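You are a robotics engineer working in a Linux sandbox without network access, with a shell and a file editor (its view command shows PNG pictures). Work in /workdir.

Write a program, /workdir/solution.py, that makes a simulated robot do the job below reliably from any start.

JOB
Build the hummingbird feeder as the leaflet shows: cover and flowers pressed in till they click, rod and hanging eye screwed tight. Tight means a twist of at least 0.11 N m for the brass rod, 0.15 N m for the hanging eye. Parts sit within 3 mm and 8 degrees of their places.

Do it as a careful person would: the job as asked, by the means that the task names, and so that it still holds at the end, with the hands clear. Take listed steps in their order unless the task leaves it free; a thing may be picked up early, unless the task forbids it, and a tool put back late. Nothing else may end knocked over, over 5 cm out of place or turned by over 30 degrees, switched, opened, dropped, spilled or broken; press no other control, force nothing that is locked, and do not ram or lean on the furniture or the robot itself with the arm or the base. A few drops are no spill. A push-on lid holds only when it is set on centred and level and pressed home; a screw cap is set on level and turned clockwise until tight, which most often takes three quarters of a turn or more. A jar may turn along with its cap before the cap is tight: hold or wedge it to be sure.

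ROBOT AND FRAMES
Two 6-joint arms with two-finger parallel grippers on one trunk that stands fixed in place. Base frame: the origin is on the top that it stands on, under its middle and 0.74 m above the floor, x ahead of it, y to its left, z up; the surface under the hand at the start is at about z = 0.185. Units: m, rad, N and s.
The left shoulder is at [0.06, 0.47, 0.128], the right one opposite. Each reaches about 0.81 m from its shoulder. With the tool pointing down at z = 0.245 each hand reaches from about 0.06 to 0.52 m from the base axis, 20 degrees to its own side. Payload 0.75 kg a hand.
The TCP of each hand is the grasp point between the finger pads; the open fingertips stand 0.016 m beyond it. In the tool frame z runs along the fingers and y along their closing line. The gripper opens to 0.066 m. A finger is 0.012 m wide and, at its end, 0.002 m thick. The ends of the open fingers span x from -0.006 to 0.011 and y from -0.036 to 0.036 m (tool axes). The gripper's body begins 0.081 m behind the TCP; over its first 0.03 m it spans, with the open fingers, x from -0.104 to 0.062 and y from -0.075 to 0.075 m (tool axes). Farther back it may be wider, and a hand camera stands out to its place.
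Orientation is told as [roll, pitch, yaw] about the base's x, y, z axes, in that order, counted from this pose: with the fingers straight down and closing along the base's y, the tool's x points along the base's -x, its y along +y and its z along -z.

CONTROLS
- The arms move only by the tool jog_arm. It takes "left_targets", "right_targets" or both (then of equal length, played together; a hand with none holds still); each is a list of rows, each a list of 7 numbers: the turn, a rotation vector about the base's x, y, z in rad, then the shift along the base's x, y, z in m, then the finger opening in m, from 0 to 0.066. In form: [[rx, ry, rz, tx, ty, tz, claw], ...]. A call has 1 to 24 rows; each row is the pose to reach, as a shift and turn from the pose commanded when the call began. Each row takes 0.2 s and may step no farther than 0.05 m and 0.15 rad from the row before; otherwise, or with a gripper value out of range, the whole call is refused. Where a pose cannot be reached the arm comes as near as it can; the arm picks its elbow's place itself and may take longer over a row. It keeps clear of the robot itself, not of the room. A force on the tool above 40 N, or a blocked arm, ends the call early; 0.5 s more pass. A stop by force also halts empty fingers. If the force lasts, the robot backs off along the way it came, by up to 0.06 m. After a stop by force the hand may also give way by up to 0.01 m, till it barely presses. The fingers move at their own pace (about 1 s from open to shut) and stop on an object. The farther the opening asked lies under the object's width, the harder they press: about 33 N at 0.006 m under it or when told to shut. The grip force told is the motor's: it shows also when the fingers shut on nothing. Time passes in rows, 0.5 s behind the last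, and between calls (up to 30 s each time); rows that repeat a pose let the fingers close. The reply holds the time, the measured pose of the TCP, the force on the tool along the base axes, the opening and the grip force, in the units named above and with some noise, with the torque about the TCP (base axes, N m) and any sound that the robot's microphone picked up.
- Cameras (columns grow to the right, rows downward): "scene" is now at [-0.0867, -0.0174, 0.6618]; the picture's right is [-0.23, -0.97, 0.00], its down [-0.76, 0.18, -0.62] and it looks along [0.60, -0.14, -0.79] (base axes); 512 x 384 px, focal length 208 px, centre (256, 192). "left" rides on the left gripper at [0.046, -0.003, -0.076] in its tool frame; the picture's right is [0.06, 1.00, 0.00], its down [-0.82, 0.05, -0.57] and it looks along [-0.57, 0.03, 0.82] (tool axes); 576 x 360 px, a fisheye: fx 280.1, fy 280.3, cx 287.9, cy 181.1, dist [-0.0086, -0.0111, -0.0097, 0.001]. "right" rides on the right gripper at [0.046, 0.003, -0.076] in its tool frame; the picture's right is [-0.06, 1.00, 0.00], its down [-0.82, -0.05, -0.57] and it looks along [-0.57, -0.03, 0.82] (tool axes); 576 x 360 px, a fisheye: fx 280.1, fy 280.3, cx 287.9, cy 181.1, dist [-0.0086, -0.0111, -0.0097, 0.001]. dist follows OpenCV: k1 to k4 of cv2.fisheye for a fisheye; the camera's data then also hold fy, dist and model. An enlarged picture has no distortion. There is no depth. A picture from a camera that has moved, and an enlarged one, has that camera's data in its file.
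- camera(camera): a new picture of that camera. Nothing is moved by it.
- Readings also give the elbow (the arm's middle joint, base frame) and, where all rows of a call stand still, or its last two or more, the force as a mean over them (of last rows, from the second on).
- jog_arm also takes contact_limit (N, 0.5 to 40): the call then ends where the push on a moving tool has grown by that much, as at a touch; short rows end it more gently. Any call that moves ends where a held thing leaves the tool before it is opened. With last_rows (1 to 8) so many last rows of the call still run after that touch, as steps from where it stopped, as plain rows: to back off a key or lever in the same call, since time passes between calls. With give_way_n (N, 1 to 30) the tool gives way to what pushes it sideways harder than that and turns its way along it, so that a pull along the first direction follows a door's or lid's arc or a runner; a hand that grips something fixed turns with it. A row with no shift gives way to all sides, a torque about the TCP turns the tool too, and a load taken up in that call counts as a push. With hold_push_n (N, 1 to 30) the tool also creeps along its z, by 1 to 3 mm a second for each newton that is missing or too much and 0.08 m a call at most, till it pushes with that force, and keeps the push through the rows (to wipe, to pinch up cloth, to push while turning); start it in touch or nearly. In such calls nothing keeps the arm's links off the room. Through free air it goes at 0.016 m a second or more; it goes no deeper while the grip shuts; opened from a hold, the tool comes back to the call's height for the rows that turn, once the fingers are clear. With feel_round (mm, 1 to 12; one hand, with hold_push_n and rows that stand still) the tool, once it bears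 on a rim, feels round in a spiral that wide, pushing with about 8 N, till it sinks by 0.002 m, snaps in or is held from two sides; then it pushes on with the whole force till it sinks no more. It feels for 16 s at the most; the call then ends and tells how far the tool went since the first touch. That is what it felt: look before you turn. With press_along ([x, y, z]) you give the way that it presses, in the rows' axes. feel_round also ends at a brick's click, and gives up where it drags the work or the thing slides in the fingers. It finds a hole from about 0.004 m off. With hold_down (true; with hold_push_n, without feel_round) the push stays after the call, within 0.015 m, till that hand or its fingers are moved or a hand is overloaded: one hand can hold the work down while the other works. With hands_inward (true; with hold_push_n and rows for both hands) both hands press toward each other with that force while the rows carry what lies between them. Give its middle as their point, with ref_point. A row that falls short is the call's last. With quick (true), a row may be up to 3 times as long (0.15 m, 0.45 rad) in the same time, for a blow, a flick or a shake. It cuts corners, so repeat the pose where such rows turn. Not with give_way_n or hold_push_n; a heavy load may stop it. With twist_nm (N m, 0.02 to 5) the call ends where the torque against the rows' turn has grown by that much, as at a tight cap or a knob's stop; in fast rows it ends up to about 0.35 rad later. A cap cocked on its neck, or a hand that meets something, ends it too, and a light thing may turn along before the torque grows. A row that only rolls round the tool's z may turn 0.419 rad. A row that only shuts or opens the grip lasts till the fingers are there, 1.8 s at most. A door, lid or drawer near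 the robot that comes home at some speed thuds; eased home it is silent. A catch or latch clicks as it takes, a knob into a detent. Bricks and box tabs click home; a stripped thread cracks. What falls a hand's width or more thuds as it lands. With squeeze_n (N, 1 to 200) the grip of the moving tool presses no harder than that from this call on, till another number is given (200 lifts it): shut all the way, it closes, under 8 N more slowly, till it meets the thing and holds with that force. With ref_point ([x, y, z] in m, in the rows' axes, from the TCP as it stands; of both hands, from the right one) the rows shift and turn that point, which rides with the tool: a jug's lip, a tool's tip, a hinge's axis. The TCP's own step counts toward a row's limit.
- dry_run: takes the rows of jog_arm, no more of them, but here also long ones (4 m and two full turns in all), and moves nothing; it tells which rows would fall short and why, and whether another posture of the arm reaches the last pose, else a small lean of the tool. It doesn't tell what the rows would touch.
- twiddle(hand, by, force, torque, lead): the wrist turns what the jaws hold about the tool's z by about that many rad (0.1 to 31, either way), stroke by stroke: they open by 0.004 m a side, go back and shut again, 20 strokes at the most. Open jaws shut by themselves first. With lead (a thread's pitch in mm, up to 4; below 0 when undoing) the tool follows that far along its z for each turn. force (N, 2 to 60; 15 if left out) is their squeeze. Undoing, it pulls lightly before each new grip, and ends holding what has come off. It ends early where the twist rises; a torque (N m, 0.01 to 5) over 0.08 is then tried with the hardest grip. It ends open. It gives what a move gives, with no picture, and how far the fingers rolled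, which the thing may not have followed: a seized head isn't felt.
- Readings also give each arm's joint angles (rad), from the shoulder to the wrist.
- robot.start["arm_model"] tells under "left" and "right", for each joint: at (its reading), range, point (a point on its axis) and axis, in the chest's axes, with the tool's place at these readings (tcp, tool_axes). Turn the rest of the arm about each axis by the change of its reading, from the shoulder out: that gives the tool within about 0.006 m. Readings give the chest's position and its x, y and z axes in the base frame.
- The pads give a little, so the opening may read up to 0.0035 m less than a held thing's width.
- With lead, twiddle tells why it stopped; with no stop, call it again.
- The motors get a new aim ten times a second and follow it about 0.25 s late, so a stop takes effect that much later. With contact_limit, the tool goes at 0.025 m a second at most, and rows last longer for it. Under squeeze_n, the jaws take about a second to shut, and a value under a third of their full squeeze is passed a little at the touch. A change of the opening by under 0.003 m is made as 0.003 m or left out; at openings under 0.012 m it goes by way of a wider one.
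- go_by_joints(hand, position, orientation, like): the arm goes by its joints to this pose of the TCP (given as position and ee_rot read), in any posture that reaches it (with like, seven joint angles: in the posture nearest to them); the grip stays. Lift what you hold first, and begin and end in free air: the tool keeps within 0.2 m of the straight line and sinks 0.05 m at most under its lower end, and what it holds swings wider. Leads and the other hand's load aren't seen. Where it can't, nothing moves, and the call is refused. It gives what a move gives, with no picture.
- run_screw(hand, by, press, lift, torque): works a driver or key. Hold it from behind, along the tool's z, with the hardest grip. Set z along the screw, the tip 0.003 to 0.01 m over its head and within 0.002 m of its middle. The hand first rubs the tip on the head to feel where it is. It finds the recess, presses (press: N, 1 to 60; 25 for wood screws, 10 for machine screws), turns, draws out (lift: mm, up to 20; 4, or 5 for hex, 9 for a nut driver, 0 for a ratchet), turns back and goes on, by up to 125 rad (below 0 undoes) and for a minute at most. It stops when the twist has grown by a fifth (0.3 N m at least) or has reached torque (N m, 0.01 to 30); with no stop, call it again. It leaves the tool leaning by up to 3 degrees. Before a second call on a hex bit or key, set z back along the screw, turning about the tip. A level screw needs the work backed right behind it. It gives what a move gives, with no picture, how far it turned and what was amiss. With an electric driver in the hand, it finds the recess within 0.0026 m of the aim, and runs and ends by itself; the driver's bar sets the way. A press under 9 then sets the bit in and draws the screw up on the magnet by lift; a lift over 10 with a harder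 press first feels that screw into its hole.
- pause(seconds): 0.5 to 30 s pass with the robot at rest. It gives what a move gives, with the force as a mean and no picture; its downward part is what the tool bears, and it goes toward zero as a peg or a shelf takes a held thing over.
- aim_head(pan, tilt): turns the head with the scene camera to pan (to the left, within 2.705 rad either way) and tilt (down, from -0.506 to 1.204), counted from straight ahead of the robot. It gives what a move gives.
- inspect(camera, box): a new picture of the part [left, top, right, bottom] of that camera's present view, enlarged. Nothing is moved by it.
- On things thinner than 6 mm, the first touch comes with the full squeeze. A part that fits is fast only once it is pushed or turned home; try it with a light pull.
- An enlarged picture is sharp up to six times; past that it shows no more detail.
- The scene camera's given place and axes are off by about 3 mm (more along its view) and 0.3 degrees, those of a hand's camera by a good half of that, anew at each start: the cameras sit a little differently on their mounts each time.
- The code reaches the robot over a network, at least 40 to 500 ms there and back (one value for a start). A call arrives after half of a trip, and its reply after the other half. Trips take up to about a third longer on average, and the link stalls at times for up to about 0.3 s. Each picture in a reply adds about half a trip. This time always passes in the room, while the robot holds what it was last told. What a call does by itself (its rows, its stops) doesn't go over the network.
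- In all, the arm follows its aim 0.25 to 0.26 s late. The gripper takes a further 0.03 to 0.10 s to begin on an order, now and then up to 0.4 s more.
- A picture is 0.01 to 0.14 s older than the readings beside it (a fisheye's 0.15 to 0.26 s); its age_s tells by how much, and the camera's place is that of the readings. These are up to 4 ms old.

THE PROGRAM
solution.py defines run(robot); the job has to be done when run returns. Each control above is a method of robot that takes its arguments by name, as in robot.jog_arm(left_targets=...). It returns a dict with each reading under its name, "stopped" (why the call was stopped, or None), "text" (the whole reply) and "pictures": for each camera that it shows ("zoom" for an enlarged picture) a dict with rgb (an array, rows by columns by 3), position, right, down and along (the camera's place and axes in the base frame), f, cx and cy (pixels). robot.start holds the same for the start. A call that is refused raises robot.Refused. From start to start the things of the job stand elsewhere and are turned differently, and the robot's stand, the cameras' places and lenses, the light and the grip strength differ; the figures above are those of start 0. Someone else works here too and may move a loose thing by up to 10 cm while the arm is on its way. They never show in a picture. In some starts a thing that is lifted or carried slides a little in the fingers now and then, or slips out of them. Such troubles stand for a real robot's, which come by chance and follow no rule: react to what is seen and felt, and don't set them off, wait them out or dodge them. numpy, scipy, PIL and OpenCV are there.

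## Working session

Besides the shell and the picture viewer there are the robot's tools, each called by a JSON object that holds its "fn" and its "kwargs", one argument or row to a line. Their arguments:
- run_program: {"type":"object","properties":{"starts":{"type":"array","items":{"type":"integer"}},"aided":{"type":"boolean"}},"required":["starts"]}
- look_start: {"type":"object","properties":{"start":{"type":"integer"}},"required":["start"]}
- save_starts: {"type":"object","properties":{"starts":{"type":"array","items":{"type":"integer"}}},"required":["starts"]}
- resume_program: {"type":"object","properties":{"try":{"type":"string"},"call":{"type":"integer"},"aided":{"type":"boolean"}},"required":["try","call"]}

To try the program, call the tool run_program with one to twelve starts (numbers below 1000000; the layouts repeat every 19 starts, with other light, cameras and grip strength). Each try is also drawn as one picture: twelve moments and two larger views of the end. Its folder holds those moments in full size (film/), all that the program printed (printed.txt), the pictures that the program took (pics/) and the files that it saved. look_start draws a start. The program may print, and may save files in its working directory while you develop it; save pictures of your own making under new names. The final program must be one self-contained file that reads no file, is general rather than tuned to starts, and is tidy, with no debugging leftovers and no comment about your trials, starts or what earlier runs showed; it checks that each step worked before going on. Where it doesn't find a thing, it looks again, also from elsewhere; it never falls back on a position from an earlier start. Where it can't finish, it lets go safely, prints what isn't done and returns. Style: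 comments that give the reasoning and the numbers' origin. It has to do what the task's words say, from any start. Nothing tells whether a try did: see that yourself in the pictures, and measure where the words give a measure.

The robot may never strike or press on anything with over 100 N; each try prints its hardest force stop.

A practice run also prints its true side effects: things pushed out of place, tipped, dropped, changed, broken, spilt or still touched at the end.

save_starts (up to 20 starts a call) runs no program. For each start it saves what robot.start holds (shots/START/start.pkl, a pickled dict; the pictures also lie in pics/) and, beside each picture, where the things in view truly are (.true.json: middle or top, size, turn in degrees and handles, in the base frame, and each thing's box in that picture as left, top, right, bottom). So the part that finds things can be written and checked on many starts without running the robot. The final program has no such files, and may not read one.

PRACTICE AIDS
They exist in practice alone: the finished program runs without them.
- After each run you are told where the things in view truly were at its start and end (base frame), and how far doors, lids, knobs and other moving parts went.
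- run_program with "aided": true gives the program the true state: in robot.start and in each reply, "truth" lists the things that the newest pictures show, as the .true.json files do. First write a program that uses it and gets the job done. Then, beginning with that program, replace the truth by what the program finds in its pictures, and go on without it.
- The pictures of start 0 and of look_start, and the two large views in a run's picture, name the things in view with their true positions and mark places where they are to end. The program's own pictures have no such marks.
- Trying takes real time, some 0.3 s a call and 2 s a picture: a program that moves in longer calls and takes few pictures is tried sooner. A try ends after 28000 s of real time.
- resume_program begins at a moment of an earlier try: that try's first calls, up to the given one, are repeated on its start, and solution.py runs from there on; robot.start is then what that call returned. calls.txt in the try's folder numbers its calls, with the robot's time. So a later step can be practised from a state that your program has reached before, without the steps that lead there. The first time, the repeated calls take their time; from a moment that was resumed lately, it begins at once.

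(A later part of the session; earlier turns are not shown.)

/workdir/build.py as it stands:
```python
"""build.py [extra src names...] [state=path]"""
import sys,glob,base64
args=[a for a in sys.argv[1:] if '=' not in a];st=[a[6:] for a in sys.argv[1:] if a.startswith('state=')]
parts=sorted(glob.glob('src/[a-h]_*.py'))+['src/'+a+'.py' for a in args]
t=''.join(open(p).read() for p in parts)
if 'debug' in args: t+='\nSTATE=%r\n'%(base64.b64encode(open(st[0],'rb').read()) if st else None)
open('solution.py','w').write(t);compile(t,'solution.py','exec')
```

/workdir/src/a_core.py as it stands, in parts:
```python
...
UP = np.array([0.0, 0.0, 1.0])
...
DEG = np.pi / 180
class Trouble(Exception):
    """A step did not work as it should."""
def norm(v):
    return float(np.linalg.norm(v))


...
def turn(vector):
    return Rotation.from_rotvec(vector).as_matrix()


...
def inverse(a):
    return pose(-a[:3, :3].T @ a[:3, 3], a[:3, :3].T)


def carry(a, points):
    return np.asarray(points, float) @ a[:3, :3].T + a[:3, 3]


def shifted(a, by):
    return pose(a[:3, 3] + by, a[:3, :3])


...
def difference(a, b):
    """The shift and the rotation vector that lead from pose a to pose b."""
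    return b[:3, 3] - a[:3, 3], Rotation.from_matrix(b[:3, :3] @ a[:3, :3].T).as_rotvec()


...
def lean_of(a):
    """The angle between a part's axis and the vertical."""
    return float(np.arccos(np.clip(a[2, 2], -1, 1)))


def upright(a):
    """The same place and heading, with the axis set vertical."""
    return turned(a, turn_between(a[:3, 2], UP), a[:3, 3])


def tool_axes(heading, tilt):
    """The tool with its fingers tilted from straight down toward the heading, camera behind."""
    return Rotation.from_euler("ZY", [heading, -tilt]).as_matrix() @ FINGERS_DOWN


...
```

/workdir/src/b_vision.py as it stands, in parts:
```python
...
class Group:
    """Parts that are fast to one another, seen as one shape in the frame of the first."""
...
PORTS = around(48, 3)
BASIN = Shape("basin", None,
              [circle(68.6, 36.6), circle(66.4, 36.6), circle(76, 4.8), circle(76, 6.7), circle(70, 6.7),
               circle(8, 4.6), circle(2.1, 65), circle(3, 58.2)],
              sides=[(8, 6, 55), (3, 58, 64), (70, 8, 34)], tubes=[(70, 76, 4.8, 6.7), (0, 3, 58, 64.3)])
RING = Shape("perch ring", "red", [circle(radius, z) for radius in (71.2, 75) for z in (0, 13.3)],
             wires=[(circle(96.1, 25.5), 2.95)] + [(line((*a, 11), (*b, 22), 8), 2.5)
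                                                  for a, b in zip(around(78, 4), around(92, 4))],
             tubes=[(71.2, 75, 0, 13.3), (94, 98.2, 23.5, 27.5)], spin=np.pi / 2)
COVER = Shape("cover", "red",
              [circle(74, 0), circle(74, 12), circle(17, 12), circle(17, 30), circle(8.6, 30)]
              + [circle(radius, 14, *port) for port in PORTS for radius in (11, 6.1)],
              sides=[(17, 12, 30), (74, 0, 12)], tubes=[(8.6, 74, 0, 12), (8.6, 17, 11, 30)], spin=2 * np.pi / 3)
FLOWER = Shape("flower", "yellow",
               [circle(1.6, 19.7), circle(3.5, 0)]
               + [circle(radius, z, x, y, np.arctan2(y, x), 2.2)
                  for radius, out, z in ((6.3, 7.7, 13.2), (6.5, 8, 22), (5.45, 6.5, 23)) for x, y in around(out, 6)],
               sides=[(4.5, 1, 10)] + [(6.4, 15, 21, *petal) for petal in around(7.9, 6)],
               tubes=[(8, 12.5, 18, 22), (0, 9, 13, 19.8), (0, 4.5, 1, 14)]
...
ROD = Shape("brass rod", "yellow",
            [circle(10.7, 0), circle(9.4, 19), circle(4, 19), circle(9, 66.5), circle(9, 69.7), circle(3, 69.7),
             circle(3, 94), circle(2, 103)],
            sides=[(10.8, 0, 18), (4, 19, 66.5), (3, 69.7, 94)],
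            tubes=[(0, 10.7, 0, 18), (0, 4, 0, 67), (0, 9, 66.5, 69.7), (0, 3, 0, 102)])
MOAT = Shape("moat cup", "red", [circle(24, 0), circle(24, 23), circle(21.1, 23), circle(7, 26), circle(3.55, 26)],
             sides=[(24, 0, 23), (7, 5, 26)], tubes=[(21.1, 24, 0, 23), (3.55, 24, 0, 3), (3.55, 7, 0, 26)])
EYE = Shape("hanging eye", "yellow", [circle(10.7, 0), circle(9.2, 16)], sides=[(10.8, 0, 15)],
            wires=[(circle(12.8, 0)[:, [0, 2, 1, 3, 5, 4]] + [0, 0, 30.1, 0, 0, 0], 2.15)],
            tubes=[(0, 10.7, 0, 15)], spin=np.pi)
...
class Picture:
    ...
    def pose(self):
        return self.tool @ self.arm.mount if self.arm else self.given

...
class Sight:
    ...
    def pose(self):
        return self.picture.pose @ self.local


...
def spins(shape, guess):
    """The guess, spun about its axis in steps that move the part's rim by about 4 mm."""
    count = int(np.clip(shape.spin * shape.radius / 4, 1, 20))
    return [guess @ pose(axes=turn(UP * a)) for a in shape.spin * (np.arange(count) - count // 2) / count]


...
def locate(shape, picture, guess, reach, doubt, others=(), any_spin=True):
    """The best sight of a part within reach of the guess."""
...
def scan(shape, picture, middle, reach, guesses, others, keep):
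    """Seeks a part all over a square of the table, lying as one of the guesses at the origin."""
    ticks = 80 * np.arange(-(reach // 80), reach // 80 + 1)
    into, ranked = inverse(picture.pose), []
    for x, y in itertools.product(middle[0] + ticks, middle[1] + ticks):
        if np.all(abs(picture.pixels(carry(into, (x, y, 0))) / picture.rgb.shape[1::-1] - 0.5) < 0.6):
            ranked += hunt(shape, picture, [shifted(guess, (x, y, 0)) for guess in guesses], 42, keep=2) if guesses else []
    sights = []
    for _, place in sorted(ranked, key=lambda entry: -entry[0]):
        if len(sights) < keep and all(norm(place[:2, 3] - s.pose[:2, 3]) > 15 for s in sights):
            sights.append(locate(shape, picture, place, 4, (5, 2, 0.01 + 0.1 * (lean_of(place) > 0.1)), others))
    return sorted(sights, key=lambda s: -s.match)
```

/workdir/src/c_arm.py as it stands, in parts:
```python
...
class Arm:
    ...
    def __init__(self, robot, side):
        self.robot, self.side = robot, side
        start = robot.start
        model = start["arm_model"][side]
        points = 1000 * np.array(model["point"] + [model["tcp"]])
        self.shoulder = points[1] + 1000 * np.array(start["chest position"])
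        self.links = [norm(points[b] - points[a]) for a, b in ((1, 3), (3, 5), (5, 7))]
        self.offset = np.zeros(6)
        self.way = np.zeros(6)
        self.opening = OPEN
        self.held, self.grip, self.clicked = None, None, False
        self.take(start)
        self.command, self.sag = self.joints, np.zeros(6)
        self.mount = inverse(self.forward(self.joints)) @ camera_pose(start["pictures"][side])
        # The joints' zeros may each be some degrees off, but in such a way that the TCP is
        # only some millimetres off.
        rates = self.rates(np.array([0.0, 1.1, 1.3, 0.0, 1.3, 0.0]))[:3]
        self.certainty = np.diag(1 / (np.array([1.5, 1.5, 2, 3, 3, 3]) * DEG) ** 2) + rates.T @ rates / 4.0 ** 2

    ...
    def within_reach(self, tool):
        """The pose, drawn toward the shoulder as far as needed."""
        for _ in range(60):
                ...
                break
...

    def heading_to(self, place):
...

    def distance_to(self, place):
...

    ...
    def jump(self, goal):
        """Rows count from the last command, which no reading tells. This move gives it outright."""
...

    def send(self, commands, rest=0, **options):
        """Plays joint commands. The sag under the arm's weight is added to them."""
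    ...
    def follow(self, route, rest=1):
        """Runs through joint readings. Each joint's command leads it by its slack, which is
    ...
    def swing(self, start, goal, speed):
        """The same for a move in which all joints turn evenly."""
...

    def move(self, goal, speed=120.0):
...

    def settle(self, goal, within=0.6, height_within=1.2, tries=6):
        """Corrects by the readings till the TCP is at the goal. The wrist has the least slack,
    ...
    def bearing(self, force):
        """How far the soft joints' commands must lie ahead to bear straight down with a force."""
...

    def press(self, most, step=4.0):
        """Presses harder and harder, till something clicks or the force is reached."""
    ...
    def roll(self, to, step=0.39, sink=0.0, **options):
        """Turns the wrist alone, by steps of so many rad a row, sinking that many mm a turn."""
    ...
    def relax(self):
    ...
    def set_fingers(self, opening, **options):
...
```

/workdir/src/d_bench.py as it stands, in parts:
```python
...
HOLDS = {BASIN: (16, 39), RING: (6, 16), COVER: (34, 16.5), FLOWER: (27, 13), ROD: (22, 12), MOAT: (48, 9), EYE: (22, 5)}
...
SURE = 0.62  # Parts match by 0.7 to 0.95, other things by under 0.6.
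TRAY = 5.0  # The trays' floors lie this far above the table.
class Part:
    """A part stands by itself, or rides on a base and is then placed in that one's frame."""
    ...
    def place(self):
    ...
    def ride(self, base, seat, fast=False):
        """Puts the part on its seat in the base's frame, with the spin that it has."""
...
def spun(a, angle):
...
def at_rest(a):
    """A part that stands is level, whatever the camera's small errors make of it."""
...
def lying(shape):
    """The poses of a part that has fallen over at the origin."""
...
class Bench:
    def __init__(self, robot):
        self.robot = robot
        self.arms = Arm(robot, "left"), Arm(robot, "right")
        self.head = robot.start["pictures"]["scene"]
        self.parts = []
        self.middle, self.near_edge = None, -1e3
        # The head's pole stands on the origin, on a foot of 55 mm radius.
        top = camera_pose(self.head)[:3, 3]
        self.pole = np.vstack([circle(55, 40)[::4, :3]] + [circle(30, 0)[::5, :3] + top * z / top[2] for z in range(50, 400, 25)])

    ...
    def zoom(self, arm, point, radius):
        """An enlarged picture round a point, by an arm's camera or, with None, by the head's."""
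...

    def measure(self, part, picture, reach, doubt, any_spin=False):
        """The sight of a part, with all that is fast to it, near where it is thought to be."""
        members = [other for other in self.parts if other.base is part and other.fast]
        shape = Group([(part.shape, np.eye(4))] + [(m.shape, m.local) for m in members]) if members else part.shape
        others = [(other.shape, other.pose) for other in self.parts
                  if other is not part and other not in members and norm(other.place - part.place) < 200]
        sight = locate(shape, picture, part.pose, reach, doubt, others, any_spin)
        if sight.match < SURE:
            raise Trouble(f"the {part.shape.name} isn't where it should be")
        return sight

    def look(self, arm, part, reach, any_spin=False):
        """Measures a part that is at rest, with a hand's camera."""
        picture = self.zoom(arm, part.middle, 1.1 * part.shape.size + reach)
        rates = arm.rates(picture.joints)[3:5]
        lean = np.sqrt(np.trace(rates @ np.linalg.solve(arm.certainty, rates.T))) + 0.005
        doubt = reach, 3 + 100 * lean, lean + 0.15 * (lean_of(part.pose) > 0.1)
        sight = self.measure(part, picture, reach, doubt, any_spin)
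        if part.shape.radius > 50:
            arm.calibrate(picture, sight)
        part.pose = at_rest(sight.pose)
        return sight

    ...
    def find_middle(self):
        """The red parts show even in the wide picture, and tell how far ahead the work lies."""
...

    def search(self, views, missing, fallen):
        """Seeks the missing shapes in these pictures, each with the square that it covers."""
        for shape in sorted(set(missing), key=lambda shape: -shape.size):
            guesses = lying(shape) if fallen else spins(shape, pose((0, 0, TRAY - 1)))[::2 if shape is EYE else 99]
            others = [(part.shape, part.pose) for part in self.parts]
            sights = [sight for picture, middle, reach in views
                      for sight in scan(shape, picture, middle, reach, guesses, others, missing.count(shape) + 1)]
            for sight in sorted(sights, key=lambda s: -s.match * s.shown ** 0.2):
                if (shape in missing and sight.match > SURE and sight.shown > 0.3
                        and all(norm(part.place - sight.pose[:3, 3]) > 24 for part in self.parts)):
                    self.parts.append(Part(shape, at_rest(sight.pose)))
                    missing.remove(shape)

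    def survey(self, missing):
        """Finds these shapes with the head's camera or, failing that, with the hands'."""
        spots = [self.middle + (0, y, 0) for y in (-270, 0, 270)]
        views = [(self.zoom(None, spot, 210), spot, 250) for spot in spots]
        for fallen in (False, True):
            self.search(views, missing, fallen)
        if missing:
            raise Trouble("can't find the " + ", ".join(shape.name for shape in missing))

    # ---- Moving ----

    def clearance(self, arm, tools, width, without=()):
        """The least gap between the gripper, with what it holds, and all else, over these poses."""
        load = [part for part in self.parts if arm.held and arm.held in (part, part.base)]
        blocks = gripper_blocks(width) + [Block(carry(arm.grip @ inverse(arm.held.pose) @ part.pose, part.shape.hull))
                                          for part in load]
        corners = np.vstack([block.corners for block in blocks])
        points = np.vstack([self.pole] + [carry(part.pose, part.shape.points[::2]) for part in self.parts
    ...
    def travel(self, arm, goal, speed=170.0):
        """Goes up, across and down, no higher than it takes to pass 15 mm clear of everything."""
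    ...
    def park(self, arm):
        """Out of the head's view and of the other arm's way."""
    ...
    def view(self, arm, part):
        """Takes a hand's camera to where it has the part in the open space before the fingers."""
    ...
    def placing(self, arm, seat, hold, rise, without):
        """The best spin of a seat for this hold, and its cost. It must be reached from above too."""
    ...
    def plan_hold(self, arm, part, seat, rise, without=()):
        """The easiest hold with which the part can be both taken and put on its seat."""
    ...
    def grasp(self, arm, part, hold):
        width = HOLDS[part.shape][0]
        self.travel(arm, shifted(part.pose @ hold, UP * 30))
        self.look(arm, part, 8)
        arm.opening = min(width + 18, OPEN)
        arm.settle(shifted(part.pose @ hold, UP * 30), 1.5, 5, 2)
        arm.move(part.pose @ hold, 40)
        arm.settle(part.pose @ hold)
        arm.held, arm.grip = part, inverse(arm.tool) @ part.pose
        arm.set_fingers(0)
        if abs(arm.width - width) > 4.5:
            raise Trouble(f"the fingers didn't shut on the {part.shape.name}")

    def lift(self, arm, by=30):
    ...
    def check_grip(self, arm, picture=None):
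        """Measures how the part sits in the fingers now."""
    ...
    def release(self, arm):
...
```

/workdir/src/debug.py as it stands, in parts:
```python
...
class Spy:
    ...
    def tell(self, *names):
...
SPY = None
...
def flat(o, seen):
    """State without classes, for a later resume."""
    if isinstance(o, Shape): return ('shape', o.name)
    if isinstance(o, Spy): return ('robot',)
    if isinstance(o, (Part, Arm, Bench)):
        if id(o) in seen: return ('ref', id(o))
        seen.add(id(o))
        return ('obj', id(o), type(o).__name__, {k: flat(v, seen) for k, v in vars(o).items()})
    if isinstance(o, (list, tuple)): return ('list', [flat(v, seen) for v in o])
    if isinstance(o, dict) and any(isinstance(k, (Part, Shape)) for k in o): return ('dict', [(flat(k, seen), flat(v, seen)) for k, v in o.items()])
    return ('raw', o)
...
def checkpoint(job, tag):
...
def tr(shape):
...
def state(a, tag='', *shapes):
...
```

```bash
cd /workdir && python3 - <<'E'
p='/workdir/src/d_bench.py';t=open(p).read()
a=t.index('    def measure(self');b=t.index('    def look(self')
t=t[:a]+'''    def whole(self, part):
        """The shape of a part with all that is fast to it."""
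        members = [(other.shape, other.local) for other in self.parts if other.base is part and other.fast]
        return Group([(part.shape, np.eye(4))] + members) if members else part.shape

    def measure(self, part, picture, reach, doubt, any_spin=False):
        """The sight of a part near where it is thought to be."""
        others = [(other.shape, other.pose) for other in self.parts if other is not part
                  and not (other.base is part and other.fast) and norm(other.place - part.place) < 200]
        sight = locate(self.whole(part), picture, part.pose, reach, doubt, others, any_spin)
        if sight.match < SURE:
            raise Trouble(f"the {part.shape.name} isn't where it should be")
        return sight

'''+t[b:]
a=t.index('    def search(self');b=t.index('    # ---- Moving')
t=t[:a]+'''    def search(self, views, missing, fallen):
        """Seeks the missing parts in these pictures, each given with the square that it covers."""
        for part in sorted(missing, key=lambda part: -part.shape.size):
            if part not in missing:
                continue
            alike = [other for other in missing if other.shape is part.shape]
            known = [other for other in self.parts if other not in missing and other.base not in missing]
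            shape, others = self.whole(part), [(other.shape, other.pose) for other in known]
            foot = part.place[2] if any(other.base is part for other in self.parts) else TRAY - 1
            guesses = lying(part.shape) if fallen else spins(shape, pose((0, 0, foot)))[::2 if shape is EYE else 99]
            sights = [sight for picture, middle, reach in views if guesses
                      for sight in scan(shape, picture, middle, reach, guesses, others, len(alike) + 1)]
            for sight in sorted(sights, key=lambda s: -s.match * s.shown ** 0.2):
                if (alike and sight.match > SURE and sight.shown > 0.3
                        and all(norm(other.place - sight.pose[:3, 3]) > 24 for other in known)):
                    known.append(alike.pop())
                    known[-1].pose = at_rest(sight.pose)
                    missing.remove(known[-1])

    def survey(self, missing):
        """Finds these parts with the head's camera or, failing that, with the hands'."""
        spots = [self.middle + (0, y, 0) for y in (-270, 0, 270)]
        views = [(self.zoom(None, spot, 210), spot, 250) for spot in spots] if missing else []
        for fallen in (False, True):
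            self.search(views, missing, fallen)
        if missing:
            raise Trouble("can't find the " + ", ".join(part.shape.name for part in missing))

'''+t[b:]
t=t.replace("        self.parts = []\n","        self.parts = [Part(shape, pose((0, 0, -1e3))) for shape in (BASIN, RING, COVER, *[FLOWER] * 3, ROD, MOAT, EYE)]\n")
t=t.replace("        arm.held, arm.grip = part, inverse(arm.tool) @ part.pose\n","        arm.held, arm.grip, arm.source = part, inverse(arm.tool) @ part.pose, part.pose\n")
open(p,'w').write(t)
p='/workdir/src/b_vision.py';t=open(p).read()
t=t.replace(" 42, keep=2) if guesses else []"," 42, keep=2)")
open(p,'w').write(t)
p='src/c_arm.py';t=open(p).read()
t=t.replace("self.held, self.grip, self.clicked = None, None, False","self.held, self.grip, self.source, self.clicked = None, None, None, False")
open(p,'w').write(t)
E
cat > src/e_job.py <<'E'


# ----------------------------------------------------------------------------------------------
# The job, in the leaflet's order.
# ----------------------------------------------------------------------------------------------

# Where the parts' feet end up: ring and cover in the basin's frame, the others in the cover's.
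SEATS = {RING: (0, 0, 6.7), COVER: (0, 0, 28), ROD: (0, 0, 30), MOAT: (0, 0, 99.7), EYE: (0, 0, 125.7)}
FLOWER_SEATS = [(x, y, 4.5) for x, y in PORTS]
# How far above its seat a part first meets what it goes onto or into.
MEETS = {RING: 30, COVER: 25, FLOWER: 9.5, ROD: 7, MOAT: 33.3, EYE: 7.3}
PITCH = 1.0
# Twice what counts as tight, near enough, and well under what the grip can pass on.
TWISTS = {ROD: 0.22, EYE: 0.27}


class Job(Bench):
    def __init__(self, robot):
        super().__init__(robot)
        self.basin, self.ring, self.cover = self.parts[:3]
        self.workplace = None
        self.done = 0

    def steps(self):
        rod, eye = self.part(ROD), self.part(EYE)
        return [("find the parts", self.find_parts), ("calibrate the arms", self.calibrate),
                ("draw the basin near", self.draw_basin_near), ("put on the perch ring", self.put_ring),
                ("press on the cover", self.press_cover),
                *(("press in a flower", lambda seat=seat: self.press_flower(seat)) for seat in FLOWER_SEATS),
                ("bring the feeder under a hand", self.move_feeder),
                ("set the rod on", lambda: self.start_thread(rod)), ("screw the rod tight", lambda: self.screw(rod)),
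                ("put on the moat cup", self.put_moat),
                ("set the eye on", lambda: self.start_thread(eye)), ("screw the eye tight", lambda: self.screw(eye))]

    def work(self):
        for name, step in self.steps()[self.done:]:
            for tries_left in range(3, -1, -1):
                try:
                    step()
                    break
                except Trouble as trouble:
                    if not tries_left:
                        raise
                    print(f"Trying again to {name}: {trouble}.")
                    self.recover()
            self.done += 1

    # ---- Getting ready ----

    def find_parts(self):
        for arm in self.arms:
            # Straight up first: a hand may begin low over a side table.
            arm.jump(shifted(arm.tool, UP * max(10, 290 - arm.tool[2, 3])))
            self.park(arm)
        self.find_middle()
        self.survey(list(self.parts))
        self.near_edge = min(part.place[0] for part in self.parts) - 120

    def calibrate(self):
        for part in (self.cover, self.ring):
            arm = self.arm_for(part)
            self.view(arm, part)
            self.look(arm, part, 5)

    def draw_basin_near(self):
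        """Both arms work on the basin. Between ring and cover the table is free and in good reach."""
        spot = (self.ring.place + self.cover.place) / 2 - (25, 0, 0)
        spot[1:] = np.clip(spot[1], *self.basin.place[1] + np.array([-25, 25])), 0
        if max(arm.distance_to(self.basin.place) for arm in self.arms) > max(arm.distance_to(spot) for arm in self.arms) + 25 > 550:
            self.set_aside(self.basin, spot[:2], 0)

    def move_feeder(self):
        """Screwing takes an upright hand, which reaches less far. The ring has left room there."""
        self.set_aside(self.cover, self.workplace, TRAY, self.arm_for(self.part(ROD)))

    # ---- Carrying ----

    def arm_for(self, part):
        return min(self.arms, key=lambda arm: (arm.held is not part, arm.distance_to(part.place)))

    def take(self, part, seat, rise, target=None, arm=None):
        """Picks a part up so that it can be put on the seat, which is a function of nothing."""
        arm = arm or self.arm_for(part)
        if arm.held is not part:
            self.park(self.arms[arm is self.arms[0]])
            self.view(arm, part)
            self.grasp(arm, part, self.plan_hold(arm, part, seat(), rise, [target]))
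            self.lift(arm)
        return arm

    def set_aside(self, part, place, rise, arm=None):
        def seat():
            return pose((*place, (arm.source if arm.held else part.pose)[2, 3] + rise))

        arm = arm or self.arm_for(part)
        self.take(part, seat, 30, arm=arm)
        self.put_down(arm, spun(seat(), self.placing(arm, seat(), inverse(arm.grip), 30, [])[1] or 0))
        self.back_off(arm)
        self.look(arm, part, 8)

    def put_down(self, arm, place):
        self.travel(arm, shifted(place, UP * 25) @ inverse(arm.grip), 120)
        self.check_grip(arm)
        # Heights are some mm off from one posture to another; 4 mm too deep is only about 5 N.
        arm.move(shifted(place, -UP * 4) @ inverse(arm.grip), 30)
        self.release(arm)

    def back_off(self, arm, by=40):
        arm.move(arm.within_reach(shifted(arm.tool, UP * by)), 60)

    def bring(self, arm, target, seat, blind=None):
        """Takes the held part to just over its seat. Gives the tool's pose for heights above that."""
        part, meets = arm.held, MEETS[arm.held.shape]
        hover = meets + 18
        spin = self.placing(arm, target.pose @ pose(seat), inverse(arm.grip), hover, [])[1]
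        if spin is None:
            raise Trouble(f"the {arm.side} hand can't reach the {part.shape.name}'s seat")

        def goal(height):
            return shifted(spun(target.pose @ pose(seat), spin), UP * height) @ inverse(arm.grip)

        for _ in range(3):
            self.travel(arm, goal(hover)) if norm(difference(arm.tool, goal(hover))[0]) > 25 else None
            arm.settle(goal(hover), 2, 3, 2)
            before = goal(hover)
            middle = (carry(arm.tool @ arm.grip, part.shape.middle) + carry(target.pose, seat)) / 2
            picture = self.zoom(arm, middle, 1.1 * part.shape.size)
            self.check_grip(arm, picture)
            if blind:
                blind()
            else:
                target.pose = upright(self.measure(target, picture, 20, (15, 4, 0.02)).pose)
            # After a large correction, look again from the right place.
            if norm(difference(before, goal(hover))[0]) < 5:
                break
        arm.move(goal(meets + 4), 25)
        arm.settle(goal(meets + 4))
        return goal

    def lower(self, arm, goal, height):
        """Lowers the held part, and sees that nothing holds it up."""
        for _ in range(2):
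            arm.move(goal(height), 20)
            if arm.tool[2, 3] < goal(height)[2, 3] + 2.5:
                return
        raise Trouble(f"the {arm.held.shape.name} doesn't go down")

    def check_seat(self, arm, part, target, seat):
        """Measures a part and what it sits on in one picture."""
        picture = self.zoom(arm, part.middle, 1.1 * part.shape.size)
        part.pose = self.measure(part, picture, 6, (4, 4, 0.03)).pose
        base = self.measure(target, picture, 6, (4, 4, 0.01)).pose
        local = inverse(base) @ part.pose
        if norm(local[:3, 3] - seat) > 3 or lean_of(local) > 5 * DEG:
            raise Trouble(f"the {part.shape.name} isn't on its seat")
        target.pose = upright(base)

    # ---- Assembling ----

    def put_loosely(self, part, target):
        seat = SEATS[part.shape]
        arm = self.take(part, lambda: target.pose @ pose(seat), MEETS[part.shape] + 18, target)
        goal = self.bring(arm, target, seat)
        for height in (MEETS[part.shape] - 6, 12, 0):
            self.lower(arm, goal, height)
        self.release(arm)
        self.back_off(arm, 30)
        self.check_seat(arm, part, target, seat)
        part.ride(target, seat, part.shape is MOAT)
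        return arm

    def put_ring(self):
        arm = self.put_loosely(self.ring, self.basin)
        self.workplace = arm.source[:2, 3]

    def put_moat(self):
        self.put_loosely(self.part(MOAT), self.cover)

    def click_in(self, arm, goal):
        part, arm.clicked = arm.held, False
        self.lower(arm, goal, 1)
        arm.press(32)
        arm.relax()
        if not arm.clicked:
            raise Trouble(f"the {part.shape.name} didn't click")
        self.release(arm)
        self.back_off(arm, 30)

    def press_cover(self):
        """The cover hides the basin from the hand that holds it. So that hand measures the basin
        first, and the head sees that the ring round it has stayed since."""
        arm, seat = self.arm_for(self.cover), SEATS[COVER]
        if arm.held:
            self.put_down(arm, arm.source)
        self.park(self.arms[arm is self.arms[0]])
        self.view(arm, self.basin)
        self.look(arm, self.basin, 5)

        def ring_by_head():
            return self.measure(self.ring, self.zoom(None, self.ring.middle, 130), 20, (15, 2, 0.01)).pose[:2, 3]

        def check_basin():
            if norm(ring_by_head() - before) > 2:
                raise Trouble("the basin has been moved")

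        before = ring_by_head()
        self.take(self.cover, lambda: self.basin.pose @ pose(seat), 45, self.basin)
        goal = self.bring(arm, self.basin, seat, check_basin)
        self.lower(arm, goal, 15)
        self.click_in(arm, goal)
        for part in (self.ring, self.basin):
            part.ride(self.cover, (0, 0, SEATS.get(part.shape, (0, 0, 0))[2] - seat[2]))

    def press_flower(self, seat):
        loose = [part for part in self.parts if part.shape is FLOWER and not part.base]
        flower = min(loose, key=lambda part: (self.arm_for(part).held is not part, lean_of(part.pose).__round__(1), part.place[1]))
        arm = self.take(flower, lambda: self.cover.pose @ pose(seat), 28, self.cover)
        self.click_in(arm, self.bring(arm, self.cover, seat))
        flower.ride(self.cover, seat, fast=True)

    def bear_down(self, arm, force):
        """The reading holds the joints' friction too, which fades over some seconds of pressing."""
        for _ in range(4):
            if arm.force[2] > force - 3:
                break
            arm.send([arm.command + arm.bearing(min(force - arm.force[2], 12))], 1)

    def start_thread(self, part):
        seat = SEATS[part.shape]
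        arm = self.take(part, lambda: self.cover.pose @ pose(seat), 28, self.cover, self.arm_for(self.cover))
        goal = self.bring(arm, self.cover, seat)
        self.lower(arm, goal, MEETS[part.shape] - 1.5)
        self.bear_down(arm, 14)
        self.release(arm)
        part.ride(self.cover, seat + UP * (MEETS[part.shape] - 0.5))

    def screw(self, part):
        """Turns a nut with the wrist, stroke by stroke, bearing down so that the feeder stays put."""
        arm, seat = self.arm_for(self.cover), np.array(SEATS[part.shape])
        height = HOLDS[part.shape][1] + 16
        # The eye's ring must pass between the fingers, so it is gripped anew each half turn.
        end, stroke = (1.6, np.pi) if part.shape is EYE else (2.7, 5.4)
        for count in range(26):
            if count:
                arm.roll(end - stroke)
            tool = pose(carry(part.pose, UP * height), tool_axes(arm.heading_to(part.place), 0))
            if part.shape is EYE:
                angle = (arm.heading_to(part.place) - np.arctan2(*part.pose[1::-1, 0]) + 2.8) % np.pi - 2.8
            else:
                angle = end - stroke
            tool = spun(tool, angle)
            if not count:
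                self.travel(arm, shifted(tool, UP * 12)) if norm(difference(arm.tool, tool)[0]) > 25 else None
                arm.follow(arm.swing(arm.tool, tool, 40))
            picture = self.zoom(arm, part.place, 60)
            self.cover.pose = upright(self.measure(self.cover, picture, 8, (5, 3, 0.01)).pose)
            arm.settle(pose(carry(part.pose, UP * height), tool[:3, :3]))
            arm.set_fingers(0)
            if abs(arm.width - HOLDS[part.shape][0]) > 4.5:
                raise Trouble(f"the fingers didn't shut on the {part.shape.name}")
            tight, before = 0, arm.joints[5]
            while tight < 2 and arm.joints[5] < end + 0.2 * tight - 0.1:
                self.bear_down(arm, 18)
                start = arm.joints[5]
                arm.roll(end + 0.2 * tight, 0.1, PITCH, twist_nm=TWISTS[part.shape])
                tight = (tight if arm.joints[5] - start < 0.35 else 0) + 1 if arm.reply["stopped"] else 0
            turned_by = arm.joints[5] - before
            part.local = shifted(spun(part.local, -turned_by), -UP * min(PITCH * turned_by / (2 * np.pi), part.local[2, 3] - seat[2]))
            arm.set_fingers(46)
            arm.relax()
            if tight == 2:
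                if part.local[2, 3] - seat[2] > 2.5:
                    raise Trouble(f"the {part.shape.name} binds before it is down")
                return part.ride(self.cover, seat, fast=part.shape is ROD)
        raise Trouble(f"the {part.shape.name} doesn't get tight")

    # ---- Troubles ----

    def recover(self):
        raise

    def finish(self):
        for arm in self.arms:
            self.park(arm)


def run(robot):
    job = Job(robot)
    job.work()
    job.finish()
E
python3 - <<'E'
p='/workdir/src/debug.py';t=open(p).read()
t=t.replace("isinstance(o, (Part, Arm, Bench))","isinstance(o, (Part, Arm, Bench))")
open(p,'w').write(t)
E
cat > src/full.py <<'E'

_steps = Job.steps
def steps(self):
    def wrap(i, name, step):
        def go():
            print('##', i, name, 'call', SPY.n, 't', max(a.reply['t'] for a in self.arms))
            step()
            self.done += 1; checkpoint(self, str(i)); self.done -= 1
        return name, go
    return [wrap(i, *s) for i, s in enumerate(_steps(self))]
Job.steps = steps
def traced(cls, name):
    f = getattr(cls, name)
    def g(self, *a, **k):
        r = f(self, *a, **k)
        arm = self if cls is Arm else next(x for x in a if isinstance(x, Arm))
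        sh = [arm.held.shape] if arm.held and arm.held.shape is not FLOWER else [ROD, EYE] if name == 'roll' else []
        if name != 'roll' or k: state(arm, name + ' ' + arm.side[0] + ' tilt%.0f' % np.degrees(np.arccos(-arm.tool[2, 2])), *sh, *([] if name == 'grasp' else [COVER if tr(COVER) and name == 'roll' else BASIN]))
        return r
    setattr(cls, name, g)
for c, n in ((Job, 'grasp'), (Job, 'bring'), (Job, 'lower'), (Arm, 'press'), (Arm, 'roll')): traced(c, n)
def test(job):
    job = job or Job(SPY)
    try:
        job.work()
        job.finish()
        print('ALL DONE')
    finally:
        SPY.tell()
E
python3 build.py debug full
```

```text
(no output)
```

{"fn": "run_program", "kwargs": {
  "starts": [19],
  "aided": true
}}

```text
start 19: the program crashed; ended at 10 s after 11 calls; force stops 0; side effects: none; picture: runs/026_start19/film.png
truly, at the start (base frame, m): nectar basin middle [0.46, -0.089, 0.033], turned -67.0 degrees; perch ring middle [0.421, -0.327, 0.02], turned 91.0 degrees; ant moat cup middle [0.585, -0.264, 0.018], turned 91.0 degrees; feeder cover middle [0.431, 0.142, 0.02], turned 90.0 degrees; flower port middle [0.591, 0.084, 0.019], turned 90.0 degrees; flower port middle [0.591, 0.144, 0.019], turned 90.0 degrees; flower port middle [0.624, 0.245, 0.017], turned -80.0 degrees; brass rod middle [0.589, -0.336, 0.057], turned 91.0 degrees; hanging eye middle [0.59, -0.396, 0.029], turned 91.0 degrees; feeder leaflet middle [0.18, -0.06, 0.133], turned 90.0 degrees; flower tray middle [0.471, 0.143, 0.009], turned 90.0 degrees; perch tray middle [0.471, -0.326, 0.007], turned 91.0 degrees
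truly, at the end (base frame, m): nectar basin middle [0.46, -0.089, 0.033], turned -67.0 degrees; perch ring middle [0.421, -0.327, 0.02], turned 91.0 degrees; ant moat cup middle [0.585, -0.264, 0.018], turned 91.0 degrees; feeder cover middle [0.431, 0.142, 0.02], turned 90.0 degrees; flower port middle [0.591, 0.084, 0.019], turned 90.0 degrees; flower port middle [0.591, 0.144, 0.019], turned 90.0 degrees; flower port middle [0.624, 0.245, 0.017], turned -80.0 degrees; brass rod middle [0.589, -0.336, 0.057], turned 91.0 degrees; hanging eye middle [0.59, -0.396, 0.029], turned 91.0 degrees; perch tray middle [0.471, -0.326, 0.007], turned 91.0 degrees; breakfast plate middle [0.255, -0.83, 0.196], turned 180.0 degrees; flower tray middle [0.471, 0.143, 0.009], turned 90.0 degrees
## 0 find the parts call 0 t 0.0
Trying again to find the parts: can't find the flower.
   true nectar basin [460.  -89.    0.5] yaw -67.0 tilt 0
   true perch ring [ 421. -327.    5.] yaw 91.0 tilt 0
   true ant moat cup [ 585. -264.    5.] yaw 91.0 tilt 0
   true feeder cover [431. 142.   5.] yaw 90.0 tilt 0
   true flower port [591.   84.    7.5] yaw 90.0 tilt 0
   true flower port [591.  144.    7.5] yaw 90.0 tilt 0
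   true flower port [624.  245.    5.5] yaw -80.0 tilt 0
   true brass rod [ 589.  -336.     5.5] yaw 91.0 tilt 0
   true hanging eye [ 590. -396.    5.] yaw 91.0 tilt 0
Traceback (most recent call last):
  File "solution.py", line 1346, in run
    test(restore(robot))
    ~~~~^^^^^^^^^^^^^^^^
  File "solution.py", line 1378, in test
    job.work()
    ~~~~~~~~^^
  File "solution.py", line 1010, in work
    self.recover()
    ~~~~~~~~~~~~^^
  File "solution.py", line 1004, in work
    step()
    ~~~~^^
  File "solution.py", line 1360, in go
    step()
    ~~~~^^
  File "solution.py", line 1021, in find_parts
    self.survey(list(self.parts))
    ~~~~~~~~~~~^^^^^^^^^^^^^^^^^^
  File "solution.py", line 860, in survey
    raise Trouble("can't find the " + ", ".join(part.shape.name for part in missing))
<run_path>.Trouble: can't find the flower
```

```bash
cd /workdir; ls; ls src; wc -l src/*; ls runs | tail -5
```

```text
build.py
d1.py
d2.py
d3.py
d4.py
d5.py
dev.py
e1.py
e2.py
e3.py
e4.py
e5.py
e6.py
fit0.py
kin0.py
lib0.py
pics
runs
sh.py
shots
solution.py
src
start0
tmp
a_core.py
b_vision.py
c_arm.py
d_bench.py
debug.py
e_job.py
full.py
t1.py
t2.py
t3.py
t4.py
t5.py
t6.py
t7.py
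t8.py
t_noise.py
t_servo.py
t_survey.py
   88 src/a_core.py
  347 src/b_vision.py
  238 src/c_arm.py
  292 src/d_bench.py
   98 src/debug.py
  290 src/e_job.py
   29 src/full.py
   19 src/t1.py
   41 src/t2.py
   17 src/t3.py
   29 src/t4.py
   21 src/t5.py
   24 src/t6.py
   21 src/t7.py
   16 src/t8.py
   13 src/t_noise.py
   21 src/t_servo.py
   17 src/t_survey.py
 1621 total
022_start0
023_start0
024_start0
025_start0
026_start19
```

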